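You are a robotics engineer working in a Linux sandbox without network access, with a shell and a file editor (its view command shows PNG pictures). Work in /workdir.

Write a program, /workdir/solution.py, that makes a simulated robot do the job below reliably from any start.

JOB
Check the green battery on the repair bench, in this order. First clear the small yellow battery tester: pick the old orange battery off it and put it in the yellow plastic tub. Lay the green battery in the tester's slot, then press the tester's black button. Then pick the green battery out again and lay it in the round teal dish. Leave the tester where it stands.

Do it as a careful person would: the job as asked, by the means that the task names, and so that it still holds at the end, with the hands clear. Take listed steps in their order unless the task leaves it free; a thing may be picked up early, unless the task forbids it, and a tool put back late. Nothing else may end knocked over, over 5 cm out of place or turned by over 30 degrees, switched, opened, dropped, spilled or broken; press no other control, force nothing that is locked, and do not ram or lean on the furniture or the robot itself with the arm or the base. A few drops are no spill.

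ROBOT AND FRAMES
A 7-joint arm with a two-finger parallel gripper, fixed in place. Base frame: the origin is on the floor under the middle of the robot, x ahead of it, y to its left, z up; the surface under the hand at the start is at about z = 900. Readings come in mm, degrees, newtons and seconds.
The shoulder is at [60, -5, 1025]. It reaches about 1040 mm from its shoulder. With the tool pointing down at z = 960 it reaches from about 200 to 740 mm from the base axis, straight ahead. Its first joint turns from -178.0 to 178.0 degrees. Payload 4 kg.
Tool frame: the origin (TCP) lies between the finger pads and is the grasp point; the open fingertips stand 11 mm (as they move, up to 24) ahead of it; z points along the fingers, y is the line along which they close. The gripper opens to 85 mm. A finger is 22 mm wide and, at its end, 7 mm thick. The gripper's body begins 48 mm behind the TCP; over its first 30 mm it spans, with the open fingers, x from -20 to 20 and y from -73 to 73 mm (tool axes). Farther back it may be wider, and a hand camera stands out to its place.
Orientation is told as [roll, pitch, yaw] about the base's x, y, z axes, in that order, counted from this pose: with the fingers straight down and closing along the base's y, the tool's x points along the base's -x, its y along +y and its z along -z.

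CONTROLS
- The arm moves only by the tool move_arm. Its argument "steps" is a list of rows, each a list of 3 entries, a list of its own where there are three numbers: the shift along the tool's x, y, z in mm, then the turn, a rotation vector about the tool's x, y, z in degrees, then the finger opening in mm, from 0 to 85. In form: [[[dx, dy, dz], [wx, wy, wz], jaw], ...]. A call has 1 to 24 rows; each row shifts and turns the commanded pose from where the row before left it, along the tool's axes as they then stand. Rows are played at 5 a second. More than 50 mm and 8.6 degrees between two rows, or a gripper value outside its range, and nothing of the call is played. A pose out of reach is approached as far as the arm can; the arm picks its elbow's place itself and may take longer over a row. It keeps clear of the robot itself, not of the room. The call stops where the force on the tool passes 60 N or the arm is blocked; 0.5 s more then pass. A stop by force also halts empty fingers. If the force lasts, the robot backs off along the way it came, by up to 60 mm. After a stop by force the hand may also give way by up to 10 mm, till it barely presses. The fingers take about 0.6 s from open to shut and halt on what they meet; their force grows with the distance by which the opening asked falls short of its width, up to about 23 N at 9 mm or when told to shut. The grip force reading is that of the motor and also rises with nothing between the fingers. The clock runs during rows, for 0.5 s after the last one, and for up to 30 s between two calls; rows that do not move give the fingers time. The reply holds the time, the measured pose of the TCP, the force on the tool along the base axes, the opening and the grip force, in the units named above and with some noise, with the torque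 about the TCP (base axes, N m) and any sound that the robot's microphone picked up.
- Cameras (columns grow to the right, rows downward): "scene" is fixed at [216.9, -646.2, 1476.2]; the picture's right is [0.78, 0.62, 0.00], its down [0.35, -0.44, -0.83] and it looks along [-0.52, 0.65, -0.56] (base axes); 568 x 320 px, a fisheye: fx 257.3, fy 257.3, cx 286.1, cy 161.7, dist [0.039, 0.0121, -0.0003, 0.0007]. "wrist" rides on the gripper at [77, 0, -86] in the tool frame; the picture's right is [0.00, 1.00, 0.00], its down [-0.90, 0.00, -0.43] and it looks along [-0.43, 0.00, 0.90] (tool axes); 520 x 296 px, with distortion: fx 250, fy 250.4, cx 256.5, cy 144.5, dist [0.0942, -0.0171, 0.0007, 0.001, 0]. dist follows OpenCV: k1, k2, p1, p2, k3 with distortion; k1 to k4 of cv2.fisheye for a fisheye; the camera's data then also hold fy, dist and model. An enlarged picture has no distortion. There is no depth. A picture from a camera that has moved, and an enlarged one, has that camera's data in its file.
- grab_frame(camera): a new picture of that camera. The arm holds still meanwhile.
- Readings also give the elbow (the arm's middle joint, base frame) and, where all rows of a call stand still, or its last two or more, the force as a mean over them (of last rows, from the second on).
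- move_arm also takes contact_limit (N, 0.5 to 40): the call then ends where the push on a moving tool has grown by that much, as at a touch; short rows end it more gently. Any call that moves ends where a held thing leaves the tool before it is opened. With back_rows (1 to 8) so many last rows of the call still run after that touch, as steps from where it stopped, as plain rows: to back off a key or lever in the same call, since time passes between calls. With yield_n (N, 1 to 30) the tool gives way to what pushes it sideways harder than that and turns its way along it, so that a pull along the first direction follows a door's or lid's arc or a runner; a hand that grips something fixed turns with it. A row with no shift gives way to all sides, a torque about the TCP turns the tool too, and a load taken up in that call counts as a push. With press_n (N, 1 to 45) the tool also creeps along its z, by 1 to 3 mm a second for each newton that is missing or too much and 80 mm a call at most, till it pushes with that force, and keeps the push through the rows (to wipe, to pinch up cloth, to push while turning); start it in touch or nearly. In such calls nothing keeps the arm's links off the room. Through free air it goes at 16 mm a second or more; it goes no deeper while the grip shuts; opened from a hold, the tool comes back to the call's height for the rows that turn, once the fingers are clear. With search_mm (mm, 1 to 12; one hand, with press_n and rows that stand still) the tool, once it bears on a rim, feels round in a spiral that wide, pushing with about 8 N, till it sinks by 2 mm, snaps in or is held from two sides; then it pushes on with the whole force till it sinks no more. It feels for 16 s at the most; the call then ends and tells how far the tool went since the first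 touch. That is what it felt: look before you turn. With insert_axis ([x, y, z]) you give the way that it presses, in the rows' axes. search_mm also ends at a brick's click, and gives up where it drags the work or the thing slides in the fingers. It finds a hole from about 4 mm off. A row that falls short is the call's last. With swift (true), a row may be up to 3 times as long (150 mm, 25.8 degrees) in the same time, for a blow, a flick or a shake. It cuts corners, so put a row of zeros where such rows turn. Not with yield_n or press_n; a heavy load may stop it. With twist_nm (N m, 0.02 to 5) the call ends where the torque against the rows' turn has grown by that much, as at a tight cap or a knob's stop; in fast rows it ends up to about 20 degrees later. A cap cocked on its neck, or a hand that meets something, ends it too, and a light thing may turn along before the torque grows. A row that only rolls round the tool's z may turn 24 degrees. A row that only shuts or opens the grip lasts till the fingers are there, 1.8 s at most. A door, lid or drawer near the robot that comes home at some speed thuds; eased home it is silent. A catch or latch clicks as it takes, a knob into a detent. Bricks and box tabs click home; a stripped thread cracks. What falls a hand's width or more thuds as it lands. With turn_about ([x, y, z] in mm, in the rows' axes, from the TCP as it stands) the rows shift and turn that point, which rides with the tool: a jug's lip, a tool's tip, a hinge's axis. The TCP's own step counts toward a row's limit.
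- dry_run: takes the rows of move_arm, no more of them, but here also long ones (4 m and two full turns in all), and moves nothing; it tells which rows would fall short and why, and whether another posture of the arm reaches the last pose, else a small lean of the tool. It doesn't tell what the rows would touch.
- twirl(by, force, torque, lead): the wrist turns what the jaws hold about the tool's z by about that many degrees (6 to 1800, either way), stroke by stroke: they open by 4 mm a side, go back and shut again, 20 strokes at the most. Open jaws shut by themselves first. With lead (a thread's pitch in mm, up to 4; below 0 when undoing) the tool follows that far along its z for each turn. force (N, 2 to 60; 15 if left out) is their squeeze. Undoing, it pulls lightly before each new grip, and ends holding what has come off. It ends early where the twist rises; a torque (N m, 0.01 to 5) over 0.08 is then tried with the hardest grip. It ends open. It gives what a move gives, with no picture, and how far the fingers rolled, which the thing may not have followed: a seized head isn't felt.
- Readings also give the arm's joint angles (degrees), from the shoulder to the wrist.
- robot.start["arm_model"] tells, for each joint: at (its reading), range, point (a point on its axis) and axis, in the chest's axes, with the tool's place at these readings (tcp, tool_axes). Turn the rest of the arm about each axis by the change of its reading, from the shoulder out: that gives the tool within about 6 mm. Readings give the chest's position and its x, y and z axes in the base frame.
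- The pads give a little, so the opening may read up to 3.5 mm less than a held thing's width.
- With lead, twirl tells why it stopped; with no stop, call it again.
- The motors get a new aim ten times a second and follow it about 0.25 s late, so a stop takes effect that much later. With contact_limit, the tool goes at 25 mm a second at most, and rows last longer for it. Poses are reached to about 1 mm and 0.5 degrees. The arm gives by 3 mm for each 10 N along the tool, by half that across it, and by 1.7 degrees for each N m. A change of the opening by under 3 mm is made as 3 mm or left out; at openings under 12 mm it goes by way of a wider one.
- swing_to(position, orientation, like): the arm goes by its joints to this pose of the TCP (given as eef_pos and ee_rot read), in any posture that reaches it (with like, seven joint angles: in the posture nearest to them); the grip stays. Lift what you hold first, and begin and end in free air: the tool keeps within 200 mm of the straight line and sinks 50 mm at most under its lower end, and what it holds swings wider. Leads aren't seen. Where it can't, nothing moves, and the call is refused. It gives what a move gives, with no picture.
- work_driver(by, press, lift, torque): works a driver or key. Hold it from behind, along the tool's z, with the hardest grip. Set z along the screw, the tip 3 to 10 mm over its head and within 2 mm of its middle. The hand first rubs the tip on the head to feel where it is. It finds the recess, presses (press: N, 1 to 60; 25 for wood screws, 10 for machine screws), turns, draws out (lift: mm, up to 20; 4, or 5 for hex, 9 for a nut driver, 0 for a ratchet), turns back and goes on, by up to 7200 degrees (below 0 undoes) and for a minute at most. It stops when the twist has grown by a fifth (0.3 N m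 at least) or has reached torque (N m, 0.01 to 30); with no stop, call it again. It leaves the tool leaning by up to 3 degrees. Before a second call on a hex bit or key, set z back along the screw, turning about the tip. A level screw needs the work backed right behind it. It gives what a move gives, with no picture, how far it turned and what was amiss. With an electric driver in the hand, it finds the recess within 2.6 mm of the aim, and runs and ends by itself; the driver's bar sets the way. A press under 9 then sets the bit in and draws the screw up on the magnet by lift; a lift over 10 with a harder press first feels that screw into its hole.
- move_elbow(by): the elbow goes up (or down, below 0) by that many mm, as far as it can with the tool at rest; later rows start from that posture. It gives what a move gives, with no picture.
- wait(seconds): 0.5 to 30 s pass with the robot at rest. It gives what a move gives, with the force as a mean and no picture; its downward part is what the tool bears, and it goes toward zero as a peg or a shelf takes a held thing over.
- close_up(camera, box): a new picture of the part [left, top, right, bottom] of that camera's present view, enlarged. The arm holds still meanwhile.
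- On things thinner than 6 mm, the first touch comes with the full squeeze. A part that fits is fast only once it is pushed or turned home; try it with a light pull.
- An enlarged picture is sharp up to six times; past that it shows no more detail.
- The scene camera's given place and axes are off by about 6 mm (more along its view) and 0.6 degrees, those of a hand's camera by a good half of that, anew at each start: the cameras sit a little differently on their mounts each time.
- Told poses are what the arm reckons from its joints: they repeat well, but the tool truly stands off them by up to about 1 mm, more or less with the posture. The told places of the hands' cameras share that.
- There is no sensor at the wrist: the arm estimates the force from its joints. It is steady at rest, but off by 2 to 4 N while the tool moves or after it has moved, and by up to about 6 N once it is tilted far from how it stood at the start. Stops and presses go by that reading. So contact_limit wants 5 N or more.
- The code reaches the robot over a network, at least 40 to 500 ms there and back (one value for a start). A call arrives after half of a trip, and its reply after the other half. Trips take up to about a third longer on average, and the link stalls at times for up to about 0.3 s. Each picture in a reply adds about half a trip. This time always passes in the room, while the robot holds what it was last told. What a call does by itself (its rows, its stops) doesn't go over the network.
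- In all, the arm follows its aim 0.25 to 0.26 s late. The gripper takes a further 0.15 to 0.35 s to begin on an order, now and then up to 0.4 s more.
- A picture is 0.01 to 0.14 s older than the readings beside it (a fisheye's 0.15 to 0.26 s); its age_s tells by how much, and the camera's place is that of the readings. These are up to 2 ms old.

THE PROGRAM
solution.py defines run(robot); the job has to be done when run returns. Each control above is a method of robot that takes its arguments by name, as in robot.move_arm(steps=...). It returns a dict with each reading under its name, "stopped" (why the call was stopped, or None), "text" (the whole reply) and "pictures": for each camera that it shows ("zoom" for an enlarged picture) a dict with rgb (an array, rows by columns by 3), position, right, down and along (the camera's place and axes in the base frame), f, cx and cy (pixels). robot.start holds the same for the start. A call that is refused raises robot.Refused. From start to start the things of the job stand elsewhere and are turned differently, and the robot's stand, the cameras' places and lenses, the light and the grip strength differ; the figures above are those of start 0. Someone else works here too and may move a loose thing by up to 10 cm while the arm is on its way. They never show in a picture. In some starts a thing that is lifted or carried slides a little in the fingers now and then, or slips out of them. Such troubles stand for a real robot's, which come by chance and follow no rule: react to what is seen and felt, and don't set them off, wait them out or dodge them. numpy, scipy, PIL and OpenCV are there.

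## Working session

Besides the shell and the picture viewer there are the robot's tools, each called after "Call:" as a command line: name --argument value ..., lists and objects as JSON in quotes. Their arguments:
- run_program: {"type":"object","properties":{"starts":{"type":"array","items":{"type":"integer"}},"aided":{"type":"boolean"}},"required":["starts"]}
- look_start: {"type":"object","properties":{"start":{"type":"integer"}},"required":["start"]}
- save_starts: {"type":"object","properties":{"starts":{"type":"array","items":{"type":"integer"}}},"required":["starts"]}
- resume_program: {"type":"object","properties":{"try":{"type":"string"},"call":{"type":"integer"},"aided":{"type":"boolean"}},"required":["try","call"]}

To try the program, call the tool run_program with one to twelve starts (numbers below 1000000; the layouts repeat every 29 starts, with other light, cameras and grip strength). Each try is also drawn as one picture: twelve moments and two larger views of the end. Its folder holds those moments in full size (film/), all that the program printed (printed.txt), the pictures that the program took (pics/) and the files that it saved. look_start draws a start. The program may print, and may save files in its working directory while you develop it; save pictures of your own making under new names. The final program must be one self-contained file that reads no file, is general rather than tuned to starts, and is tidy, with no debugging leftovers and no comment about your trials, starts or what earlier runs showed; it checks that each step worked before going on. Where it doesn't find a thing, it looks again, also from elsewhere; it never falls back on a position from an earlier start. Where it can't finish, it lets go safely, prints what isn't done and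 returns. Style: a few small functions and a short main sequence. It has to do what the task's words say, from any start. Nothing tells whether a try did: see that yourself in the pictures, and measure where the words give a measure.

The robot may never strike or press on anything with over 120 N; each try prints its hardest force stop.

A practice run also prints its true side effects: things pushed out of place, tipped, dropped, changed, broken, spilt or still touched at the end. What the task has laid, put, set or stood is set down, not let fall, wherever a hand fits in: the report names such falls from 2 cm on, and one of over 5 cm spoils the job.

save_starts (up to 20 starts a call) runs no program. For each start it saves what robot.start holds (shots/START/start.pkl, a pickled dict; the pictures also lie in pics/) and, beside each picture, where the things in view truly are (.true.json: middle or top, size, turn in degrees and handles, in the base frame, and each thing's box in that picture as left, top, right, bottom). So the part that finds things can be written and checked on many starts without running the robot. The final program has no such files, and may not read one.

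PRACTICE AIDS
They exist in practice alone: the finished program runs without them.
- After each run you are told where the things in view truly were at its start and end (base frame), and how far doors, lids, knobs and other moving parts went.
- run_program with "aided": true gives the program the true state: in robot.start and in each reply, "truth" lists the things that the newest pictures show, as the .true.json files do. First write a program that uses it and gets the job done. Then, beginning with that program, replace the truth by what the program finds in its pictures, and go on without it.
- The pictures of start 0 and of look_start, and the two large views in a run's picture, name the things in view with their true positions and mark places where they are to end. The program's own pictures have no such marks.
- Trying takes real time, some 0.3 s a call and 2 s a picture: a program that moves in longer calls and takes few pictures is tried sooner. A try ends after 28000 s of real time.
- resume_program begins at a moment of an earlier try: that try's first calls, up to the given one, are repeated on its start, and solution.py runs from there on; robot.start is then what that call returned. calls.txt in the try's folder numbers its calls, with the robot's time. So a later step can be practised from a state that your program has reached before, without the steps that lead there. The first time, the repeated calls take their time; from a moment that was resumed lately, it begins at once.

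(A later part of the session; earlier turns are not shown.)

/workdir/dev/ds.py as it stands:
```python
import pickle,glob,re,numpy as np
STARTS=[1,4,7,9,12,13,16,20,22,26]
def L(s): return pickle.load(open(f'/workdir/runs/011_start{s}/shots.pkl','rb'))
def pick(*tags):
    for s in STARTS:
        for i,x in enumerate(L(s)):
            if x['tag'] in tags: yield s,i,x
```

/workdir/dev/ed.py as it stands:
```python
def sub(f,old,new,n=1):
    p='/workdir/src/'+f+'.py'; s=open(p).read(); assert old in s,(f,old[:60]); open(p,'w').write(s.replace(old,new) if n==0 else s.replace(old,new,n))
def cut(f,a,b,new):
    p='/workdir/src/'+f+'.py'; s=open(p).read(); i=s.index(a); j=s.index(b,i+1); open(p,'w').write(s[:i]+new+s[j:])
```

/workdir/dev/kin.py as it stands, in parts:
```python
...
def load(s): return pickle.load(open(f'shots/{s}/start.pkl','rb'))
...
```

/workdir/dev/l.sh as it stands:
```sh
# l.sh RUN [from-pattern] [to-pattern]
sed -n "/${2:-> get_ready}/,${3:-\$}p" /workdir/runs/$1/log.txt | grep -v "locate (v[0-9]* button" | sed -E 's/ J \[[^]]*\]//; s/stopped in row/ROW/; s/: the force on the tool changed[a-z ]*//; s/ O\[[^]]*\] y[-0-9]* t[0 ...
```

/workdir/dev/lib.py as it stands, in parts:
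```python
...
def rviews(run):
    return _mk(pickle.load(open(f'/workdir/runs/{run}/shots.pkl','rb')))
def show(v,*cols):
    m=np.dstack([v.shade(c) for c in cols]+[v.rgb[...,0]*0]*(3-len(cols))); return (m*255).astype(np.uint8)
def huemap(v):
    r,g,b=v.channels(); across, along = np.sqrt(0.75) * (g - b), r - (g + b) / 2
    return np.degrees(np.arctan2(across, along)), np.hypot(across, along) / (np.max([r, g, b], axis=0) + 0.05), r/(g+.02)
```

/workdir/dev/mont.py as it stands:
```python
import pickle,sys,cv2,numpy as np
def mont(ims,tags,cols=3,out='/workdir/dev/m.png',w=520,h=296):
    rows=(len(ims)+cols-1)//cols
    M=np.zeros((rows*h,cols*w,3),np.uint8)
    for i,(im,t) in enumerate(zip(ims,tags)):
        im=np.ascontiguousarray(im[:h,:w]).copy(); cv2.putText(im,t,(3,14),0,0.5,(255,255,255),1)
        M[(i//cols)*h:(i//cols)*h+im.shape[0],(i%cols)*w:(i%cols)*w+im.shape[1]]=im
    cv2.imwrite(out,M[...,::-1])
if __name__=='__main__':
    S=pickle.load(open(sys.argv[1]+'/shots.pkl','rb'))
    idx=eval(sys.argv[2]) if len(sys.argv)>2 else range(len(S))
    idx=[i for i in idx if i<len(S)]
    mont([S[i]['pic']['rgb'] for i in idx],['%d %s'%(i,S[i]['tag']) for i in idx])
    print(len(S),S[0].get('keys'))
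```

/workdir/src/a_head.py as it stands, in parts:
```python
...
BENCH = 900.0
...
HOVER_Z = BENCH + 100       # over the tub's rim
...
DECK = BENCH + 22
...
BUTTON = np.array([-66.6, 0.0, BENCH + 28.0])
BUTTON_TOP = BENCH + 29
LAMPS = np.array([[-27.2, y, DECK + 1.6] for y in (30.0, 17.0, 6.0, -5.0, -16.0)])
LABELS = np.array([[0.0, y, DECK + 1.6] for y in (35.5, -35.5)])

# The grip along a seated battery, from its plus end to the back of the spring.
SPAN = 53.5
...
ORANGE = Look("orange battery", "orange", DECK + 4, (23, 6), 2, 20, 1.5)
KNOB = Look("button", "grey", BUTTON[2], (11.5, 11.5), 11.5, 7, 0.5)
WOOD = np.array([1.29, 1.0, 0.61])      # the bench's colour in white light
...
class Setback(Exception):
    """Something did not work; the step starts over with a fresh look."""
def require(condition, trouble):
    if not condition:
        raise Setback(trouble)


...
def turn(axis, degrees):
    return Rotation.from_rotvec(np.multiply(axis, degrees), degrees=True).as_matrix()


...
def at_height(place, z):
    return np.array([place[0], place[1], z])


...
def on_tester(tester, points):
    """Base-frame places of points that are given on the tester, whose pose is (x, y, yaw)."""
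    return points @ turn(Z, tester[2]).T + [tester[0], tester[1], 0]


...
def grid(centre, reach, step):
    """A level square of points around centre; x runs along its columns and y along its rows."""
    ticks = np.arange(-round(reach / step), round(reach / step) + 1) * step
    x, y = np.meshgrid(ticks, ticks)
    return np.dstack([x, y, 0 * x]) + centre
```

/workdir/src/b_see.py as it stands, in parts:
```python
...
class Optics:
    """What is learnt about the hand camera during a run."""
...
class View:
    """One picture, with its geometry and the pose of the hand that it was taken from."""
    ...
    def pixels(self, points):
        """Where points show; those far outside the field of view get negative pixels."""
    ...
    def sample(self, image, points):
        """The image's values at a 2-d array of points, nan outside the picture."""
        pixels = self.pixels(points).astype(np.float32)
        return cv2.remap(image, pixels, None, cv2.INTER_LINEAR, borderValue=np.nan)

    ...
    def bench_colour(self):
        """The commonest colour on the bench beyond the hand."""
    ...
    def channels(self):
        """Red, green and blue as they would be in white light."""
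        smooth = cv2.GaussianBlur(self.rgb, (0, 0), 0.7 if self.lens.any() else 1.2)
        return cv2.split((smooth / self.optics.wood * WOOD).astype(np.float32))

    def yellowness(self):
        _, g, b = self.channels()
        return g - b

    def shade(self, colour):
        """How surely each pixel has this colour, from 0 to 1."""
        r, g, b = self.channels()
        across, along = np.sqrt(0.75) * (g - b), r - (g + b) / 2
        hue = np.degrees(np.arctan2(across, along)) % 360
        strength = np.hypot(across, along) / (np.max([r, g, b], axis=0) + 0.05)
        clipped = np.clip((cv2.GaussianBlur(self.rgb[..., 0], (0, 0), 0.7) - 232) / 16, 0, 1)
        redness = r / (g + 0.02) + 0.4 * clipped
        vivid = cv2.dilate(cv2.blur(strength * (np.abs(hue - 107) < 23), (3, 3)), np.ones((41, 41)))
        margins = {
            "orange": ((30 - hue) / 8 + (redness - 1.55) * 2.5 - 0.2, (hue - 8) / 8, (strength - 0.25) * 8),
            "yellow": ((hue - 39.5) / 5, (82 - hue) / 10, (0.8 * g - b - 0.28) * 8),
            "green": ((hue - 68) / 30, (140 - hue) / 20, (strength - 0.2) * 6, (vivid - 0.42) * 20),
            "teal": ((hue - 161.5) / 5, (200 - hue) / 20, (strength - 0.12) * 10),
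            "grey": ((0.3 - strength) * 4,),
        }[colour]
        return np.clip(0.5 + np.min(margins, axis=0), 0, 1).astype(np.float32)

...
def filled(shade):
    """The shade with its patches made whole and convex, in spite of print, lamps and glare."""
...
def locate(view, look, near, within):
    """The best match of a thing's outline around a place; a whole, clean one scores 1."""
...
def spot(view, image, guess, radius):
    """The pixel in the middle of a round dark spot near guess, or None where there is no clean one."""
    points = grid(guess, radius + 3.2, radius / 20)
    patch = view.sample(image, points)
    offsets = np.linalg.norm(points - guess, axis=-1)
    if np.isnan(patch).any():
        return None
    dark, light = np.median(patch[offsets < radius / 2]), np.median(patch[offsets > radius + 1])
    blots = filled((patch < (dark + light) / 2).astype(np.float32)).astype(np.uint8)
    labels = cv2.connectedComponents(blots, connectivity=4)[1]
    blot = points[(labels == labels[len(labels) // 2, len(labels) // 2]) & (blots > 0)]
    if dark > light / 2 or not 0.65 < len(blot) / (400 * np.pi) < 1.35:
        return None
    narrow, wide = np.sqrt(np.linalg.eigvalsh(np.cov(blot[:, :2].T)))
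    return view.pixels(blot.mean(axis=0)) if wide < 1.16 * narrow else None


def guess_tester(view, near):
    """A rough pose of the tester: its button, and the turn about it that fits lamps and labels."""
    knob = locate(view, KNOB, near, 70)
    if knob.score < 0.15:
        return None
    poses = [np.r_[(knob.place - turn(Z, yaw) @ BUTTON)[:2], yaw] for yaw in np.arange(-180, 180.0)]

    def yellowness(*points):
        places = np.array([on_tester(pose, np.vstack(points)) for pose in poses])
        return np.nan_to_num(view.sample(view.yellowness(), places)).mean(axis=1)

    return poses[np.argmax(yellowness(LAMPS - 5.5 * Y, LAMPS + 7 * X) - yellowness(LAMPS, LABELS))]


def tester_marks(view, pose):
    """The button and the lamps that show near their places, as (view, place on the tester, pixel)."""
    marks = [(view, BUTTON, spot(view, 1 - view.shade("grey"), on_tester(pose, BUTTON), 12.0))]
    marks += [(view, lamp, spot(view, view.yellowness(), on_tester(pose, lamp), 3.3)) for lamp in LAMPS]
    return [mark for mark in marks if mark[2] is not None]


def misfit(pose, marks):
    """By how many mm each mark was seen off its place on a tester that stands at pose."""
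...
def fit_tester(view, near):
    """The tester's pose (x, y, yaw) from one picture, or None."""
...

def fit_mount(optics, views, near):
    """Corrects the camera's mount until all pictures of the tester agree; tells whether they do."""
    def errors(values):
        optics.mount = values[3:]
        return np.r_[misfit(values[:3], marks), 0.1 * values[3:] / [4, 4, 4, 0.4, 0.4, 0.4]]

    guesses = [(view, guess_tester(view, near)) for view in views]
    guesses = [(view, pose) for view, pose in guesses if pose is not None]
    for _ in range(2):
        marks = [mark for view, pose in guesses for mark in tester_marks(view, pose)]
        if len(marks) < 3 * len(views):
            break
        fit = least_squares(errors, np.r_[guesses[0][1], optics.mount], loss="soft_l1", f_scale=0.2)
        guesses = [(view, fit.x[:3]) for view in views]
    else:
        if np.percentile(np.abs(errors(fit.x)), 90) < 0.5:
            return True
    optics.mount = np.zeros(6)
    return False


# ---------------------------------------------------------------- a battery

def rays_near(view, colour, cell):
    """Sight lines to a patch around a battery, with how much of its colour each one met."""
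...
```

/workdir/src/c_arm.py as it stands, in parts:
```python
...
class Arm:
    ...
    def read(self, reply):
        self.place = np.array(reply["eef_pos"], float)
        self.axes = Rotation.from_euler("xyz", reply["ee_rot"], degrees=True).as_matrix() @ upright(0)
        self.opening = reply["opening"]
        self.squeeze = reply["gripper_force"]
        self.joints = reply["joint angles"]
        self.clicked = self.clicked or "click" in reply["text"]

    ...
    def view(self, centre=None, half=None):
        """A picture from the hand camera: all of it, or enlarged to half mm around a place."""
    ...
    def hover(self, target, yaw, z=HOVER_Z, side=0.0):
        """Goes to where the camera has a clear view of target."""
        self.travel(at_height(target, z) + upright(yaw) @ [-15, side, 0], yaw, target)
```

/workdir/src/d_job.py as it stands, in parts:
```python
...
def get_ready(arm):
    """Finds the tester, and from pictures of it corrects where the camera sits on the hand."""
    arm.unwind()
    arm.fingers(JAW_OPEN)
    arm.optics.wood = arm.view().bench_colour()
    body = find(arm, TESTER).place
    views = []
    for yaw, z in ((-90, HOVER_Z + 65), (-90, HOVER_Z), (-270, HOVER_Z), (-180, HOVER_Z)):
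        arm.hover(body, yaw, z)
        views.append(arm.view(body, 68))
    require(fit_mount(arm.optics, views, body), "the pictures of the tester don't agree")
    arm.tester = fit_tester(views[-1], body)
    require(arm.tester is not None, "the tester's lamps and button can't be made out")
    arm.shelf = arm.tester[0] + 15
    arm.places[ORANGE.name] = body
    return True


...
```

```bash
cd /workdir; bash dev/l.sh 028_start142 '> get_ready' '/> recover/' | head -30; grep "button" runs/028_start142/log.txt | head -5; cd dev; cat > t1.py <<'E'
from lib import *
import cv2
V=rviews('028_start142')
print(V[0].optics.wood, V[1].optics.wood)
Z4=[v for v in V if not v.lens.any()][:4]
ims=[];tags=[]
for v in Z4:
    near=np.array([470,260,916.])
    pose=guess_tester(v,near)
    print(v.tag,pose, None if pose is None else [m[1][1] for m in tester_marks(v,pose)])
    ims+=[v.rgb.astype(np.uint8), show(v,'grey','yellow','orange'), np.dstack([(v.yellowness()*200).clip(0,255).astype(np.uint8)]*3)]; tags+=[v.tag]*3
mont(ims,tags)
E
python3 t1.py
```

```text
> get_ready
 #1 swin 0 [330.2,300.1,1200] [-0.2,-0.2,-89.8] F [-2,0.4,1.4] o 85.1 g0 t4 
 #2 move 3 [330,300.2,1200] [-0.2,-0.2,-90.2] F [-0.9,1.2,0.7] o 23.9 g0 t6 
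 #4 move 4 [329.7,320.1,1200.2] [-0.1,-0.1,-89.9] F [-0.4,-1.2,1] o 23.9 g0 t8 
= locate (v1 tester) -> ([463.59 261.25 916. ] 5 0.885) | 
= locate (v1 tub) -> ([325.59 15.25 960. ] 90 0.456) | 
= locate (v1 dish) -> ([322.59 49.25 920. ] 0 2.31e-07) | 
= locate (v1 green) -> ([276.09 307.75 910. ] 135 0.94) | 
= locate (v1 tester) -> ([465. 261. 916.] 5 0.886) | 
 #6 move 5 [379.8,281,1200.3] [-0.1,-0.1,-89.9] F [-0.5,0.2,0.5] o 23.9 g0 t11 
= locate (v2 tub) -> ([369.7 -24.14 960. ] 90 0.529) | 
= locate (v2 dish) -> ([372.7 9.86 920. ] 0 2.73e-07) | 
= locate (v2 tester) -> ([465. 261. 916.] 5 0.873) | 
 #8 move 7 [465.3,245.6,1065] [0.1,0.2,-89.9] F [0,1.7,1.1] o 23.9 g0 t14 
 #10 move 5 [465.5,246.2,999.9] [0.1,0.2,-89.9] F [-2.2,-0.8,0.6] o 23.9 g0 t16 
 #12 move 24 [465.2,276.2,1000] [-0.2,0,89.8] F [0.4,1.2,1.6] o 23.9 g0 t23 
 #13 move 3 [465.2,276.2,1000.1] [-0.2,0,90] F [0.5,1.2,1.6] o 23.9 g0 t24 
 #15 move 15 [450.1,261.5,1000] [0.1,0.1,179.8] F [-1.1,1.3,-0.8] o 23.9 g0 t29 
= fit_mount () -> False | 
!! the pictures of the tester don't agree
> recover
> get_ready
 #20 swin 0 [330.3,300,1200.2] [-0.1,-0.1,-90] F [-1.3,-1,-1.6] o 23.9 g0 t39 
 #21 move 3 [330.3,300.2,1199.9] [-0.2,-0.2,-90.1] F [-0.8,-1.3,-1.4] o 23.9 g0 t40 
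 #23 move 5 [380.4,281.2,1200.3] [-0.2,-0.2,-90.1] F [-0.6,0.8,0.2] o 23.9 g0 t43 
= locate (v8 tub) -> ([370.27 -23.81 960. ] 90 0.536) | 
= locate (v8 dish) -> ([371.27 10.19 920. ] 0 2.2e-07) | 
= locate (v8 tester) -> ([465. 261. 916.] 175 0.87) | 
 #25 move 7 [465.2,246.2,1064.5] [0.2,0.1,-90] F [-1.3,1.7,0.4] o 23.9 g0 t46 
 #27 move 5 [464.7,246.1,1000] [0.2,0.1,-90] F [-0.1,0,2.7] o 23.9 g0 t48 
= locate (v3 button) -> ([435. 261. 928.] 0 0.349) | 
= locate (v4 button) -> ([435.5 262.5 928. ] 0 0.299) | 
= locate (v5 button) -> ([436.5 260.  928. ] 0 0.253) | 
= locate (v6 button) -> ([435.  261.5 928. ] 0 0.628) | 
= locate (v9 button) -> ([435.5 261.  928. ] 0 0.349) | 
None [200.47 154.06  99.86]
v3 [501.6 261.    0. ] [np.float64(6.0), np.float64(-5.0), np.float64(-16.0)]
v4 [499.83 245.26 -15.  ] [np.float64(-5.0)]
v5 [494.18 226.7  -30.  ] [np.float64(6.0)]
v6 [501.6 261.5   0. ] [np.float64(6.0), np.float64(-5.0), np.float64(-16.0)]
```

View /workdir/dev/m.png

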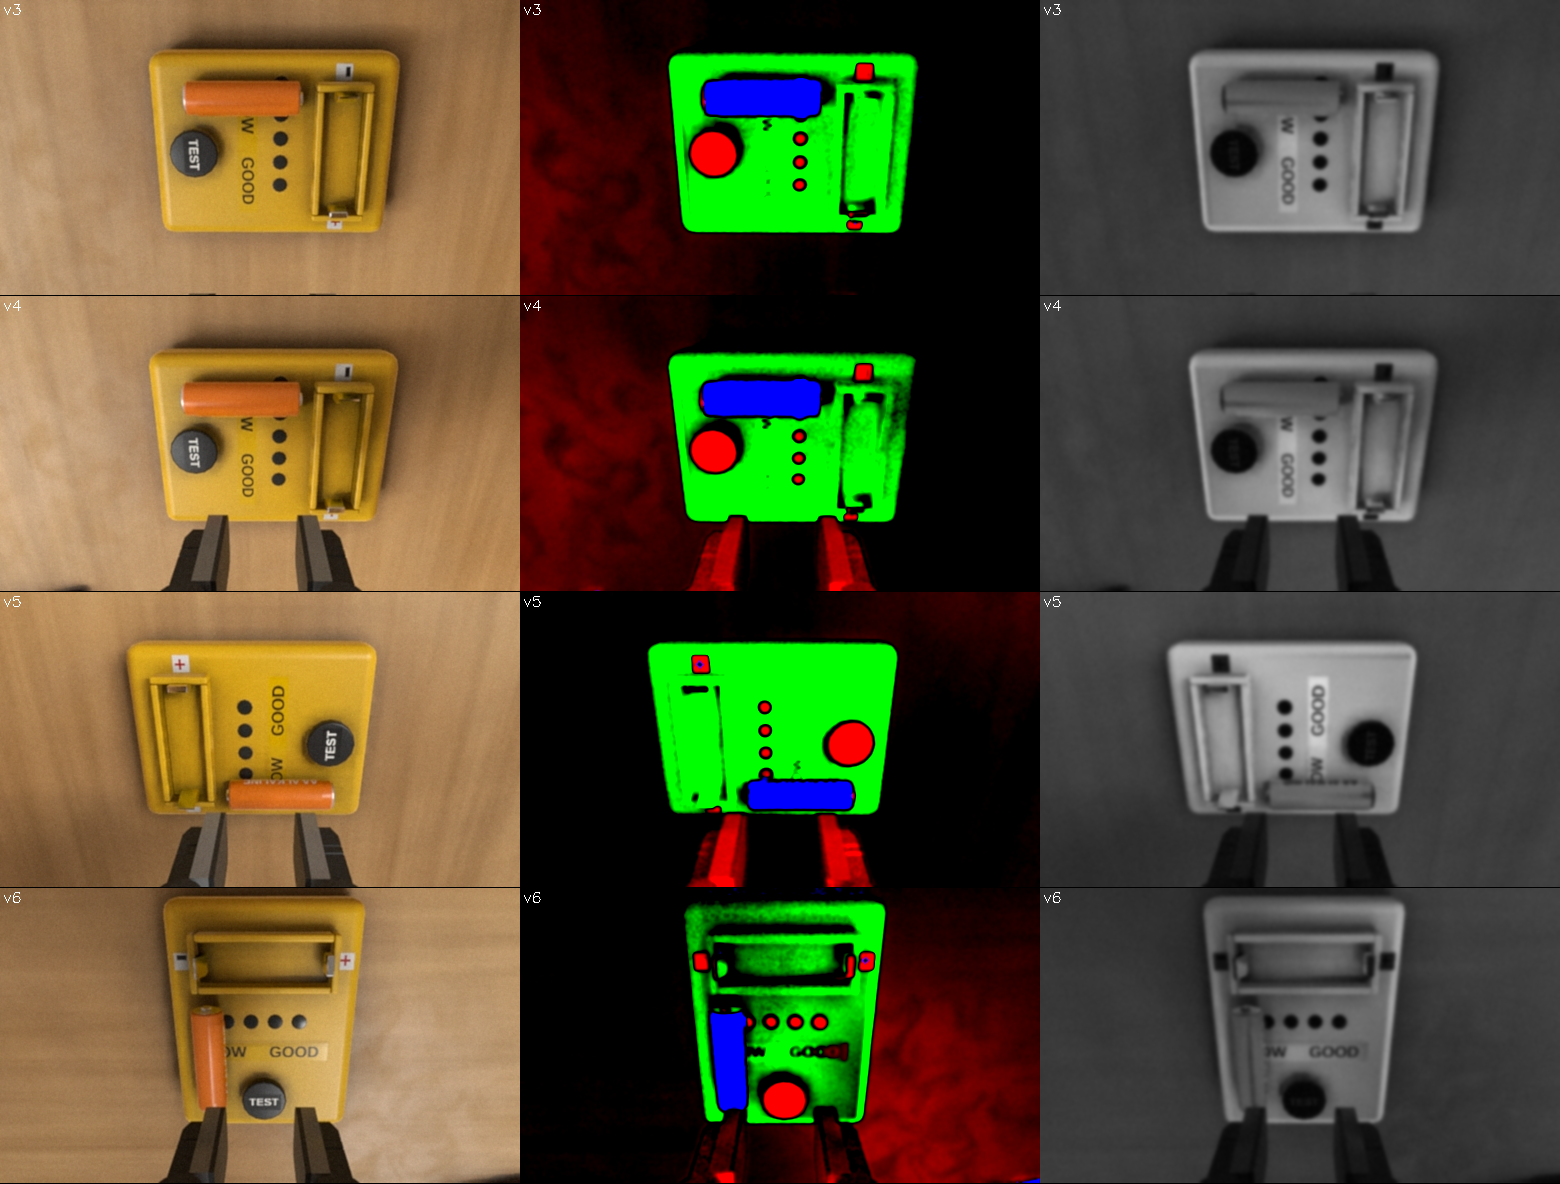

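```bash
cd /workdir/dev; cat > t2.py <<'E'
from lib import *
import cv2,sys
for run in ('028_start142','026_start32'):
  V=rviews(run)
  Z4=[v for v in V if not v.lens.any()][:4]
  for v in Z4:
    near=np.array([470,260,916.])
    k=locate(v,KNOB,near,70)
    pts=grid(k.place,16,1.0); off=np.linalg.norm(pts-k.place,axis=-1)
    g=v.sample(v.shade('grey'),pts); h,s,_=huemap(v); S=v.sample(s.astype(np.float32),pts)
    r,gg,b=v.channels()
    print(run,v.tag,k.score,[round(float(np.nanmedian(g[(off>=a)&(off<a+2)])),2) for a in range(0,16,2)],'S',np.nanmedian(S[(off>7)&(off<10)]),[np.nanmedian(v.sample(c,pts)[(off>7)&(off<10)]) for c in (r,gg,b)],v.optics.wood)
E
python3 t2.py
```

```text
028_start142 v3 0.34881887 [1.0, 1.0, 1.0, 1.0, 0.99, 0.0, 0.0, 0.0] S 0.11217888 [np.float32(0.39979213), np.float32(0.38340855), np.float32(0.31941167)] [200.47 154.06  99.86]
028_start142 v4 0.29880643 [1.0, 1.0, 1.0, 1.0, 0.89, 0.0, 0.0, 0.0] S 0.11471344 [np.float32(0.4997772), np.float32(0.4681931), np.float32(0.39404538)] [200.47 154.06  99.86]
028_start142 v5 0.2532939 [1.0, 1.0, 1.0, 1.0, 0.75, 0.0, 0.0, 0.0] S 0.15071556 [np.float32(0.3505093), np.float32(0.31764296), np.float32(0.26062912)] [200.47 154.06  99.86]
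028_start142 v6 0.6278349 [1.0, 1.0, 1.0, 1.0, 0.78, 0.0, 0.0, 0.0] S 0.1718122 [np.float32(0.603821), np.float32(0.58348894), np.float32(0.4161157)] [200.47 154.06  99.86]
026_start32 v3 0.55002093 [1.0, 1.0, 1.0, 1.0, 1.0, 0.0, 0.0, 0.0] S 0.083824866 [np.float32(0.4076312), np.float32(0.3983981), np.float32(0.36295742)] [146.01 101.39  61.1 ]
026_start32 v4 0.58864355 [1.0, 1.0, 1.0, 1.0, 1.0, 0.08, 0.0, 0.0] S 0.06370943 [np.float32(0.55418426), np.float32(0.55269754), np.float32(0.5161478)] [146.01 101.39  61.1 ]
026_start32 v5 0.50629413 [1.0, 1.0, 1.0, 1.0, 1.0, 0.0, 0.0, 0.0] S 0.11413397 [np.float32(0.34288746), np.float32(0.32533443), np.float32(0.2833618)] [146.01 101.39  61.1 ]
026_start32 v6 0.76640356 [1.0, 1.0, 1.0, 1.0, 1.0, 0.07, 0.0, 0.0] S 0.07166521 [np.float32(0.50643504), np.float32(0.50710344), np.float32(0.46482995)] [146.01 101.39  61.1 ]
```

```bash
cd /workdir/dev; cp -r ../src /tmp/src_v1; cat > t3.py <<'E'
from lib import *
import cv2,os,json,sys
from PIL import Image
from multiprocessing import Pool
cv2.setNumThreads(1)
def picviews(run):
    d=f'/workdir/runs/{run}/pics/'; out=[]
    o=None
    for f in sorted(os.listdir(d)):
        if not f.endswith('.png') or 'scene' in f: continue
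        p=json.load(open(d+f[:-4]+'.json')); p['rgb']=np.array(Image.open(d+f).convert('RGB'))
        if o is None:
            o=Optics(p,np.zeros(3),np.eye(3)); o.seat=np.array([77.,0,-86]); o.seat_axes=np.array([[0,1,0],[-.9,0,-.433],[-.433,0,.9]]).T
            continue
        v=View(p,o,24); v.tag=f; out.append(v)
    o.wood=out[0].bench_colour()
    return out
def one(run):
    V=picviews(run)
    Z4=[v for v in V if not v.lens.any()][:4]
    v=Z4[1]; body=at_height(v.hand+15*Y,916)
    o=v.optics
    ok=fit_mount(o,Z4,body)
    poses=[fit_tester(v,body) for v in Z4]
    n=[0 if p is None else len(tester_marks(v,p)) for v,p in zip(Z4,poses)]
    P=np.array([p for p in poses if p is not None]).reshape(-1,3)
    if not len(P): return run,ok,n,None,None
    true=np.array([round(P[0,0]/50)*50,round((P[0,1]-10)/50)*50+10,0])
    return run,ok,n,(P-true).mean(0),P.std(0),o.mount
if __name__=='__main__':
  with Pool(4) as p: R=p.map(one,[r for r in sorted(os.listdir('/workdir/runs')) if r[:3] in('016','022','026','027')])
  for r in R:
    if not r[1] or min(r[2])<4: print(r)
  E=np.array([r[3] for r in R if r[1]]); S=np.array([r[4] for r in R if r[1]])
  print(len(R),'err mean',E.mean(0),'sd',E.std(0),'max',np.abs(E).max(0),'spread',S.mean(0),S.max(0),'mount sd',np.array([r[5] for r in R if r[1]]).std(0),np.array([r[5] for r in R if r[1]]).mean(0))
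E
time python3 t3.py; nproc
```

```text
('027_start142', False, [0, 0, 0, 0], None, None)
36 err mean [0.21 0.   0.22] sd [0.95 0.72 0.22] max [2.11 1.43 0.6 ] spread [0.06 0.05 0.05] [0.14 0.11 0.12] mount sd [1.99 2.24 3.17 0.28 0.24 0.13] [-0.1   0.5  -1.84 -0.14  0.01  0.01]
2
real	0m29.045s
user	0m47.173s
sys	0m9.936s
```

```bash
cd /workdir/dev; python3 - <<'E'
from ed import *
sub('b_see','''    def shade(self, colour):
        """How surely each pixel has this colour, from 0 to 1."""
        r, g, b = self.channels()
        across, along = np.sqrt(0.75) * (g - b), r - (g + b) / 2
        hue = np.degrees(np.arctan2(across, along)) % 360
        strength = np.hypot(across, along) / (np.max([r, g, b], axis=0) + 0.05)
''','''    def tint(self):
        """Each pixel's hue, and the strength of its colour from 0 to 1."""
        r, g, b = self.channels()
        across, along = np.sqrt(0.75) * (g - b), r - (g + b) / 2
        strength = np.hypot(across, along) / (np.max([r, g, b], axis=0) + 0.05)
        return np.degrees(np.arctan2(across, along)) % 360, strength.astype(np.float32)

    def shade(self, colour):
        """How surely each pixel has this colour, from 0 to 1."""
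        r, g, b = self.channels()
        hue, strength = self.tint()
''')
sub('b_see','''"grey": ((0.3 - strength) * 4,),''','''"grey": ((0.35 - strength) * 4,),''')
sub('a_head','''BUTTON[2], (11.5, 11.5), 11.5, 7, 0.5)''','''BUTTON[2], (10.5, 10.5), 10.5, 8, 0.5)''')
sub('b_see','''    """The pixel in the middle of a round dark spot near guess, or None where there is no clean one."""''','''    """The middle of a round dark spot near guess, or None where there is no clean one."""''')
sub('b_see','''    return view.pixels(blot.mean(axis=0)) if wide''','''    return blot.mean(axis=0) if wide''')
sub('b_see','''    poses = [np.r_[(knob.place - turn(Z, yaw) @ BUTTON)[:2], yaw] for yaw in np.arange(-180, 180.0)]
''','''    button = spot(view, view.tint()[1], knob.place, BUTTON_RADIUS)
    button = knob.place if button is None else button
    poses = [np.r_[(button - turn(Z, yaw) @ BUTTON)[:2], yaw] for yaw in np.arange(-180, 180.0)]
''')
sub('b_see','''    marks = [(view, BUTTON, spot(view, 1 - view.shade("grey"), on_tester(pose, BUTTON), 12.0))]
    marks += [(view, lamp, spot(view, view.yellowness(), on_tester(pose, lamp), 3.3)) for lamp in LAMPS]
    return [mark for mark in marks if mark[2] is not None]
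''','''    spots = [(BUTTON, spot(view, view.tint()[1], on_tester(pose, BUTTON), BUTTON_RADIUS))]
    spots += [(lamp, spot(view, view.yellowness(), on_tester(pose, lamp), LAMP_RADIUS)) for lamp in LAMPS]
    return [(view, point, view.pixels(place)) for point, place in spots if place is not None]
''')
sub('a_head','''BUTTON_TOP = BENCH + 29
''','''BUTTON_TOP = BENCH + 29
BUTTON_RADIUS = 11.5
LAMP_RADIUS = 3.3
''')
E
python3 t3.py
cat > t4.py <<'E'
from t3 import *
# margins of every spot test
def margins(view,image,guess,radius):
    points = grid(guess, radius + 3.2, radius / 20)
    patch = view.sample(image, points)
    offsets = np.linalg.norm(points - guess, axis=-1)
    if np.isnan(patch).any(): return [np.nan]*3
    dark, light = np.median(patch[offsets < radius / 2]), np.median(patch[offsets > radius + 1])
    blots = filled((patch < (dark + light) / 2).astype(np.float32)).astype(np.uint8)
    labels = cv2.connectedComponents(blots, connectivity=4)[1]
    blot = points[(labels == labels[len(labels) // 2, len(labels) // 2]) & (blots > 0)]
    if len(blot)<5: return [np.nan]*3
    narrow, wide = np.sqrt(np.linalg.eigvalsh(np.cov(blot[:, :2].T)))
    return dark/light,len(blot)/(400*np.pi),wide/narrow
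def two(run):
    V=picviews(run)
    Z4=[v for v in V if not v.lens.any()][:4]
    v=Z4[1]; body=at_height(v.hand+15*Y,916)
    fit_mount(v.optics,Z4,body); pose=fit_tester(Z4[0],body)
    out=[]
    for v in Z4:
        out.append([locate(v,KNOB,body,70).score,*margins(v,v.tint()[1],on_tester(pose,BUTTON),BUTTON_RADIUS)]+list(np.nanmax([margins(v,v.yellowness(),on_tester(pose,l),LAMP_RADIUS) for l in LAMPS[2:]],axis=0))+[np.nanmin([margins(v,v.yellowness(),on_tester(pose,l),LAMP_RADIUS)[1] for l in LAMPS[2:]])])
    return out
if __name__=='__main__':
  with Pool(2) as p: R=np.array(p.map(two,[r for r in sorted(os.listdir('/workdir/runs')) if r[:3] in('016','022','026','027')]))
  print('knob, button ratio/area/round, lamp ratio/areamax/round/areamin')
  for k in range(4): print(k,'min',np.nanmin(R[:,k],0),'max',np.nanmax(R[:,k],0))
E
python3 t4.py
```

```text
('027_start142', False, [0, 0, 0, 0], None, None)
36 err mean [0.22 0.   0.21] sd [0.95 0.72 0.23] max [2.11 1.42 0.62] spread [0.06 0.06 0.06] [0.14 0.12 0.14] mount sd [1.99 2.23 3.17 0.28 0.24 0.13] [-0.1   0.5  -1.84 -0.14  0.01  0.01]multiprocessing.pool.RemoteTraceback: 
"""
Traceback (most recent call last):
  File "/workdir/dev/t4.py", line 22, in two
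    out.append([locate(v,KNOB,body,70).score,*margins(v,v.tint()[1],on_tester(pose,BUTTON),BUTTON_RADIUS)]+list(np.nanmax([margins(v,v.yellowness(),on_tester(pose,l),LAMP_RADIUS) for l in LAMPS[2:]],axis=0))+[np.nanmin([margins(v,v.yellowness(),on_tester(pose,l),LAMP_RADIUS)[1] for l in LAMPS[2:]])])
                                                                    ~~~~~~~~~^^^^^^^^^^^^^
  File "sol", line 120, in on_tester
TypeError: 'NoneType' object is not subscriptable
"""

The above exception was the direct cause of the following exception:

Traceback (most recent call last):
  File "/workdir/dev/t4.py", line 25, in <module>
    with Pool(2) as p: R=np.array(p.map(two,[r for r in sorted(os.listdir('/workdir/runs')) if r[:3] in('016','022','026','027')]))
                                  ~~~~~^^^^^^^^^^^^^^^^^^^^^^^^^^^^^^^^^^^^^^^^^^^^^^^^^^^^^^^^^^^^^^^^^^^^^^^^^^^^^^^^^^^^^^^^^^^
TypeError: 'NoneType' object is not subscriptable
```

```bash
cd /workdir/dev; cat > t5.py <<'E'
from t4 import *
V=picviews('027_start142')
Z4=[v for v in V if not v.lens.any()][:4]
body=np.array([470,260,916.]); ims=[]
for v in Z4:
    k=locate(v,KNOB,body,70); g=guess_tester(v,body)
    print(v.tag,k,g,margins(v,v.tint()[1],k.place,BUTTON_RADIUS),[np.round(margins(v,v.yellowness(),on_tester(g,l),3.3),2) for l in LAMPS[2:]])
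    P=grid(k.place,20,40/296)[:296,:296]
    ims.append(np.hstack([np.nan_to_num(v.sample(v.rgb,P)).astype(np.uint8),np.dstack([(np.nan_to_num(v.sample(v.tint()[1],P))*300).clip(0,255).astype(np.uint8)]*3)]))
mont(ims,list('abcd'),cols=2,w=592)
E
python3 t5.py
```

```text
011_zoom.png Hit(place=array([435., 261., 928.]), yaw=np.int64(0), score=np.float32(0.69453186)) [501.63 260.82   0.  ] (np.float32(0.15778133), 0.7138099197671506, np.float64(1.0201326902929766)) [array([0.26, 0.99, 1.01]), array([0.27, 1.01, 1.02]), array([0.35, 1.06, 1.03])]
014_zoom.png Hit(place=array([435.5, 262. , 928. ]), yaw=np.int64(0), score=np.float32(0.6329622)) [500.03 245.03 -15.  ] (np.float32(0.14343193), 0.6772042828560146, np.float64(1.026115454489885)) [array([0.75, 1.3 , 1.09]), array([0.08, 0.86, 1.01]), array([1.01, 3.83, 1.43])]
018_zoom.png Hit(place=array([436.5, 260. , 928. ]), yaw=np.int64(0), score=np.float32(0.5655148)) [494.32 226.61 -30.  ] (np.float32(0.14658643), 0.6819789311487715, np.float64(1.0226314253247204)) [array([0.08, 0.86, 1.01]), array([1.01, 4.63, 1.12]), array([0.98, 1.83, 2.1 ])]
021_zoom.png Hit(place=array([436. , 261.5, 928. ]), yaw=np.int64(0), score=np.float32(0.79754364)) [502.16 246.31 -13.  ] (np.float32(0.16621836), 0.666063436839582, np.float64(1.0180165481584702)) [array([1.03, 3.93, 1.17]), array([0.15, 0.9 , 1.05]), array([1.02, 4.71, 1.12])]
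```

View /workdir/dev/m.png

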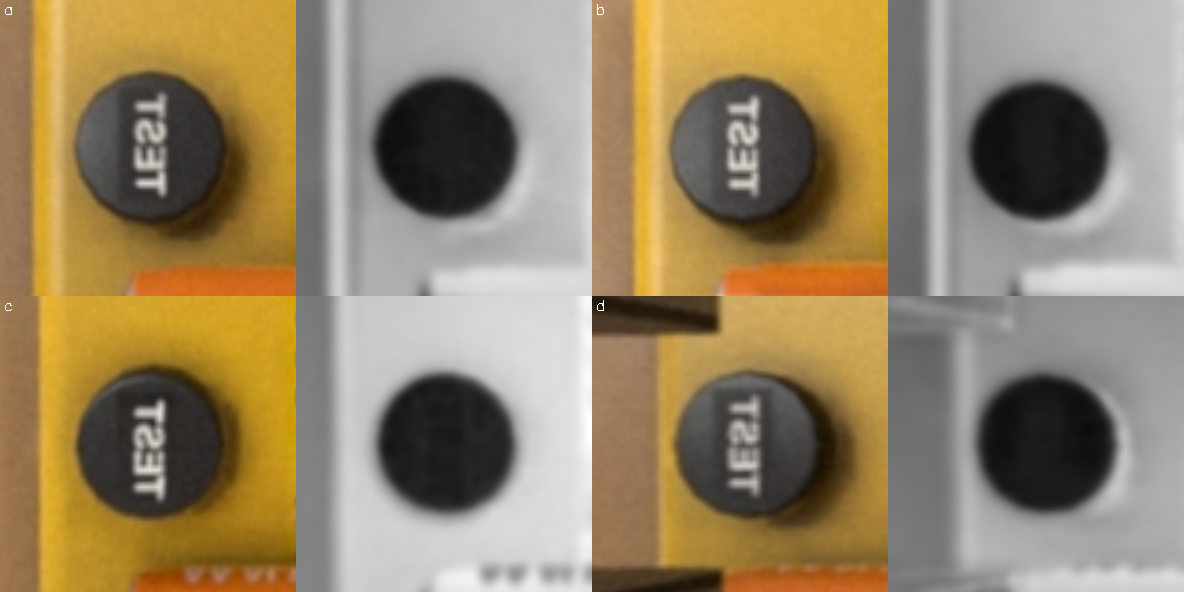

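```bash
cd /workdir/dev; python3 - <<'E'
import json,glob
f=glob.glob('/workdir/shots/*/pics/*wrist*.true.json')+glob.glob('/workdir/shots/*/*wrist*.true.json')
s=set()
for x in f:
    T=json.load(open(x)); T=T if isinstance(T,list) else T.get('things',T)
    s|={(t['name'],str(t.get('size'))) for t in T if 'tester' in t['name']}
print(s)
from ed import *
sub('a_head','BUTTON_RADIUS = 11.5','BUTTON_RADIUS = 10.0')
sub('a_head','''BUTTON[2], (10.5, 10.5), 10.5, 8, 0.5)''','''BUTTON[2], (BUTTON_RADIUS, BUTTON_RADIUS), BUTTON_RADIUS, 8, 0.5)''')
sub('a_head','''LABELS = np.array([[0.0, y, DECK + 1.6] for y in (35.5, -35.5)])
''','''LABELS = np.array([[0.0, y, DECK + 1.6] for y in (35.5, -35.5)])
FLANKS = np.array([[x, y, DECK] for x in (-45.0, -25.0, -12.0, 14.0) for y in (42.5, -42.5)])
''')
sub('b_see','''    return poses[np.argmax(yellowness(LAMPS - 5.5 * Y, LAMPS + 7 * X) - yellowness(LAMPS, LABELS))]
''','''    marks = yellowness(LAMPS - 5.5 * Y, LAMPS + 7 * X) - yellowness(LAMPS, LABELS)
    outline = yellowness(FLANKS * [1, 0.88, 1]) - yellowness(FLANKS * [1, 1.15, 1])
    return poses[np.argmax(marks + outline)]
''')
sub('b_see','''the turn about it that fits lamps and labels."""''','''the turn about it that fits lamps, labels and outline."""''')
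E
python3 t3.py; python3 t4.py
cat > t6.py <<'E'
from t3 import *
import re
def yscore(view,near):
    knob = locate(view, KNOB, near, 70)
    button = spot(view, view.tint()[1], knob.place, BUTTON_RADIUS)
    ok=button is not None
    button = knob.place if button is None else button
    yaws=np.arange(-180, 180.0)
    poses = [np.r_[(button - turn(Z, yaw) @ BUTTON)[:2], yaw] for yaw in yaws]
    Yl=view.yellowness()
    def yellowness(*points):
        places = np.array([on_tester(pose, np.vstack(points)) for pose in poses])
        return np.nan_to_num(view.sample(Yl, places)).mean(axis=1)
    marks = yellowness(LAMPS - 5.5 * Y, LAMPS + 7 * X) - yellowness(LAMPS, LABELS)
    outline = yellowness(FLANKS * [1, 0.88, 1]) - yellowness(FLANKS * [1, 1.15, 1])
    return knob.score,ok,yaws,marks,outline
def three(run):
    V=rviews(run); log=open(f'/workdir/runs/{run}/log.txt').read()
    idx=sorted({int(i) for i in re.findall(r'locate \(v(\d+) button',log)})
    out=[]
    for i in idx:
        v=V[i]; t=(v.truth or {}).get(NAME['tester'])
        if not t: continue
        near=np.array(t['centre'],float); ty=t['yaw']+90
        ks,ok,yaws,m,o=yscore(v,near); good=np.abs(yaws-ty)<5
        p=fit_tester(v,near)
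        out.append((run,i,round(float(ks),2),ok,round(float(m[good].max()-m[~good].max()),2),round(float((m+o)[good].max()-(m+o)[np.abs(yaws-ty)>=8].max()),2),p is not None, v.lens.any()))
    return out
if __name__=='__main__':
  with Pool(2) as p: R=sum(p.map(three,[r for r in sorted(os.listdir('/workdir/runs')) if r[:3] in('022','024','026','028')]),[])
  print(len(R),'knob min',sorted(r[2] for r in R)[:5],'old margins',sorted(r[4] for r in R)[:20],'new',sorted(r[5] for r in R)[:12])
  for r in R:
    if not r[3] or r[5]<0.1 or (not r[6] and r[1]>8): print(r)
E
time python3 t6.py
```

```text
{('battery tester slot', '[56.0, 18.0]'), ('battery tester', '[85.0, 110.0, 35.0]'), ('battery tester spring contact', 'None'), ('battery tester button', 'None')}
('027_start142', False, [4, 0, 0, 0], array([-0.57,  1.17,  0.25]), array([0., 0., 0.]), array([0., 0., 0., 0., 0., 0.]))
36 err mean [ 0.22 -0.    0.2 ] sd [0.95 0.72 0.23] max [2.12 1.43 0.6 ] spread [0.06 0.05 0.06] [0.14 0.12 0.13] mount sd [1.99 2.23 3.18 0.29 0.24 0.13] [-0.11  0.51 -1.85 -0.14  0.01  0.01]
knob, button ratio/area/round, lamp ratio/areamax/round/areamin
0 min [0.85 0.11 0.93 1.01 0.06 0.9  1.01 0.89] max [1.   0.17 1.07 1.03 0.08 1.14 1.04 1.12]
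1 min [0.78 0.1  0.88 1.01 0.06 1.01 1.01 0.87] max [1.   0.17 1.08 1.03 0.33 1.13 1.03 1.12]
2 min [0.71 0.1  0.89 1.01 0.05 0.88 1.01 0.86] max [0.99 0.15 1.1  1.03 0.13 1.14 1.04 1.12]
3 min [0.87 0.1  0.85 1.01 0.06 0.93 1.01 0.85] max [0.99 0.19 1.08 1.03 0.16 1.12 1.06 1.1 ]
324 knob min [0.06, 0.08, 0.08, 0.1, 0.12] old margins [-0.17, -0.17, -0.16, -0.15, -0.15, -0.15, -0.15, -0.15, -0.15, -0.14, -0.14, -0.14, -0.14, -0.14, -0.14, -0.14, -0.14, -0.14, -0.13, -0.13] new [-0.18, -0.01, 0.03, 0.03, 0.04, 0.05, 0.06, 0.06, 0.06, 0.07, 0.07, 0.07]
('024_start19', 125, 1.0, True, 0.02, 0.4, False, np.False_)
('024_start19', 126, 0.98, True, 0.08, 0.56, False, np.True_)
('024_start19', 155, 1.0, True, -0.01, 0.13, False, np.False_)
('024_start19', 156, 1.0, True, -0.03, 0.24, False, np.True_)
('024_start19', 158, 0.99, True, 0.04, 0.43, False, np.False_)
('024_start19', 159, 0.96, True, 0.06, 0.5, False, np.True_)
('024_start19', 160, 0.1, False, -0.07, 0.06, False, np.False_)
('024_start19', 161, 0.08, False, -0.06, 0.03, False, np.True_)
('024_start19', 162, 0.98, True, -0.15, 0.07, False, np.False_)
('024_start19', 163, 0.88, True, -0.13, 0.15, False, np.True_)
('024_start19', 169, 1.0, True, -0.03, 0.19, False, np.False_)
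('024_start19', 170, 1.0, True, -0.03, 0.31, False, np.True_)
('024_start19', 172, 0.99, True, 0.05, 0.42, False, np.False_)
('024_start19', 173, 0.97, True, 0.06, 0.52, False, np.True_)
('024_start19', 174, 0.13, False, -0.05, 0.13, False, np.False_)
('024_start19', 175, 0.06, False, 0.02, -0.18, False, np.True_)
('024_start19', 176, 0.97, True, -0.16, 0.09, False, np.False_)
('024_start19', 177, 0.89, True, -0.13, 0.16, False, np.True_)
('024_start19', 183, 1.0, True, -0.03, 0.18, False, np.False_)
('024_start19', 184, 0.99, True, -0.02, 0.32, False, np.True_)
('024_start19', 186, 0.99, True, 0.06, 0.45, False, np.False_)
('024_start19', 187, 0.96, True, 0.06, 0.47, False, np.True_)
('024_start19', 188, 0.12, False, -0.09, -0.01, False, np.False_)
('024_start19', 189, 0.08, False, -0.12, 0.05, False, np.True_)
('024_start19', 190, 0.98, True, -0.17, 0.09, False, np.False_)
('024_start19', 191, 0.89, True, -0.13, 0.17, False, np.True_)
('024_start19', 192, 0.99, True, 0.04, 0.47, False, np.False_)
('024_start19', 193, 0.96, True, 0.04, 0.51, False, np.True_)
('024_start19', 195, 0.99, True, 0.04, 0.42, False, np.False_)
('024_start19', 196, 0.96, True, 0.04, 0.49, False, np.True_)
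('024_start19', 197, 0.99, True, 0.01, 0.29, False, np.False_)
('024_start19', 198, 0.96, True, -0.02, 0.41, False, np.True_)
('024_start19', 199, 0.98, True, -0.17, 0.14, False, np.False_)
('024_start19', 200, 0.89, True, -0.11, 0.22, False, np.True_)
('024_start19', 201, 0.99, True, 0.05, 0.46, False, np.False_)
('024_start19', 202, 0.96, True, 0.05, 0.51, False, np.True_)
('024_start19', 204, 0.99, True, 0.04, 0.47, False, np.False_)
('024_start19', 205, 0.96, True, 0.06, 0.55, False, np.True_)
('024_start19', 206, 0.99, True, 0.02, 0.34, False, np.False_)
('024_start19', 207, 0.96, True, -0.02, 0.38, False, np.True_)
('024_start19', 208, 0.98, True, -0.15, 0.15, False, np.False_)
('024_start19', 209, 0.89, True, -0.1, 0.2, False, np.True_)
('024_start19', 210, 0.99, True, 0.04, 0.46, False, np.False_)
('024_start19', 211, 0.96, True, 0.05, 0.56, False, np.True_)
('024_start19', 213, 0.99, True, 0.04, 0.45, False, np.False_)
('024_start19', 214, 0.97, True, 0.04, 0.54, False, np.True_)
('024_start19', 215, 0.99, True, 0.02, 0.33, False, np.False_)
('024_start19', 216, 0.97, True, -0.04, 0.37, False, np.True_)
('024_start19', 217, 0.98, True, -0.14, 0.16, False, np.False_)
('024_start19', 218, 0.88, True, -0.11, 0.22, False, np.True_)
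('024_start19', 219, 0.99, True, 0.04, 0.46, False, np.False_)
('024_start19', 220, 0.96, True, 0.04, 0.49, False, np.True_)
('024_start19', 222, 0.99, True, 0.04, 0.47, False, np.False_)
('024_start19', 223, 0.95, True, 0.04, 0.5, False, np.True_)
('024_start19', 224, 0.99, True, 0.03, 0.34, False, np.False_)
('024_start19', 225, 0.97, True, -0.02, 0.39, False, np.True_)
('024_start19', 226, 0.98, True, -0.14, 0.17, False, np.False_)
('024_start19', 227, 0.87, True, -0.11, 0.23, False, np.True_)
('024_start25', 18, 1.0, True, 0.02, 0.42, False, np.False_)
('024_start25', 19, 1.0, True, 0.08, 0.57, False, np.True_)
('024_start25', 26, 1.0, True, 0.11, 0.6, False, np.False_)
('024_start25', 27, 0.99, True, 0.16, 0.73, False, np.True_)
('028_start142', 5, 0.71, True, -0.12, 0.04, False, np.False_)
('028_start142', 10, 0.77, True, -0.14, 0.1, False, np.False_)
('028_start142', 11, 0.71, True, -0.12, 0.07, False, np.False_)
('028_start142', 12, 0.86, True, -0.13, 0.11, False, np.False_)
('028_start142', 16, 0.77, True, -0.14, 0.12, False, np.False_)
('028_start142', 17, 0.72, True, -0.11, 0.07, False, np.False_)
('028_start142', 18, 0.87, True, -0.11, 0.11, False, np.False_)
('028_start142', 22, 0.79, True, -0.14, 0.13, False, np.False_)
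('028_start142', 23, 0.7, True, -0.13, 0.03, False, np.False_)
('028_start142', 24, 0.86, True, -0.14, 0.12, False, np.False_)
('028_start142', 28, 0.77, True, -0.14, 0.13, False, np.False_)
('028_start142', 29, 0.71, True, -0.12, 0.06, False, np.False_)
('028_start142', 30, 0.87, True, -0.15, 0.14, False, np.False_)
('028_start142', 33, 0.85, True, 0.05, 0.5, False, np.False_)
('028_start142', 34, 0.79, True, -0.15, 0.15, False, np.False_)
('028_start142', 35, 0.72, True, -0.14, 0.07, False, np.False_)
('028_start142', 36, 0.87, True, -0.14, 0.15, False, np.False_)
('028_start142', 39, 0.85, True, 0.03, 0.49, False, np.False_)
('028_start142', 40, 0.78, True, -0.15, 0.13, False, np.False_)
('028_start142', 41, 0.71, True, -0.11, 0.06, False, np.False_)
('028_start142', 42, 0.86, True, -0.11, 0.14, False, np.False_)
real	0m23.404s
user	0m41.650s
sys	0m1.537s
```

```bash
cd /workdir/dev; python3 - <<'E'
from ed import *
sub('b_see','''    poses = [np.r_[(button - turn(Z, yaw) @ BUTTON)[:2], yaw] for yaw in np.arange(-180, 180.0)]
''','''    poses = [np.r_[(button - turn(Z, yaw) @ (BUTTON + slack * X))[:2], yaw]
             for yaw in np.arange(-180, 180.0) for slack in (0, -2, 2)]
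''')
cut('b_see','def fit_mount(','# ---------------------------------------------------------------- a battery','''def fit_mount(optics, views, near):
    """Corrects the camera's mount until the pictures of the tester agree. Gives the tester's pose, or None."""
    def errors(values):
        optics.mount = values[3:]
        return np.r_[misfit(values[:3], marks), 0.1 * values[3:] / [4, 4, 4, 0.4, 0.4, 0.4]]

    marks = []
    for view in views:
        guess = guess_tester(view, near)
        seen = [] if guess is None else tester_marks(view, guess)
        if len(seen) >= 4:
            marks, pose = marks + seen, guess
    for _ in range(3):
        if marks:
            fit = least_squares(errors, np.r_[pose, optics.mount], loss="soft_l1", f_scale=0.2)
            pose, optics.mount = fit.x[:3], fit.x[3:]
            marks = [mark for view in views for mark in tester_marks(view, pose)]
    if len(marks) >= 13 and np.percentile(np.abs(misfit(pose, marks)), 90) < 0.5:
        return pose
    optics.mount = np.zeros(6)
    return None


''')
sub('d_job','''    for yaw, z in ((-90, HOVER_Z + 65), (-90, HOVER_Z), (-270, HOVER_Z), (-180, HOVER_Z)):
        arm.hover(body, yaw, z)
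        views.append(arm.view(body, 68))
    require(fit_mount(arm.optics, views, body), "the pictures of the tester don't agree")
    arm.tester = fit_tester(views[-1], body)
    require(arm.tester is not None, "the tester's lamps and button can't be made out")
    arm.shelf = arm.tester[0] + 15
    arm.places[ORANGE.name] = body
    return True
''','''    for yaw, rise in ((-90, 65), (-90, 0), (-270, 0), (-180, 0), (-225, 30), (-135, 30), (-180, 65)):
        arm.hover(body, yaw, HOVER_Z + rise)
        views.append(arm.view(body, 68))
        arm.tester = fit_mount(arm.optics, views, body) if len(views) >= 4 else None
        if arm.tester is not None:
            arm.shelf = arm.tester[0] + 15
            arm.places[ORANGE.name] = body
            return True
    raise Setback("the pictures of the tester don't agree")
''')
E
sed -i 's/ok=fit_mount(o,Z4,body)/ok=fit_mount(o,Z4,body) is not None/' t3.py
sed -n '/^def guess_tester/,/^def tester_marks/p' ../src/b_see.py
time python3 t3.py; python3 mont.py /workdir/runs/024_start19 '[125,155,160,162,169,176]'
```

```text
def guess_tester(view, near):
    """A rough pose of the tester: its button, and the turn about it that fits lamps, labels and outline."""
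    knob = locate(view, KNOB, near, 70)
    if knob.score < 0.15:
        return None
    button = spot(view, view.tint()[1], knob.place, BUTTON_RADIUS)
    button = knob.place if button is None else button
    poses = [np.r_[(button - turn(Z, yaw) @ (BUTTON + slack * X))[:2], yaw]
             for yaw in np.arange(-180, 180.0) for slack in (0, -2, 2)]

    def yellowness(*points):
        places = np.array([on_tester(pose, np.vstack(points)) for pose in poses])
        return np.nan_to_num(view.sample(view.yellowness(), places)).mean(axis=1)

    marks = yellowness(LAMPS - 5.5 * Y, LAMPS + 7 * X) - yellowness(LAMPS, LABELS)
    outline = yellowness(FLANKS * [1, 0.88, 1]) - yellowness(FLANKS * [1, 1.15, 1])
    return poses[np.argmax(marks + outline)]


def tester_marks(view, pose):
36 err mean [0.21 0.03 0.2 ] sd [0.94 0.73 0.23] max [2.12 1.42 0.6 ] spread [0.06 0.05 0.06] [0.14 0.12 0.13] mount sd [1.97 2.22 3.73 0.28 0.24 0.13] [-0.09  0.54 -2.19 -0.14  0.01  0.01]
246 None
real	0m42.050s
user	1m12.700s
sys	0m10.232s
```

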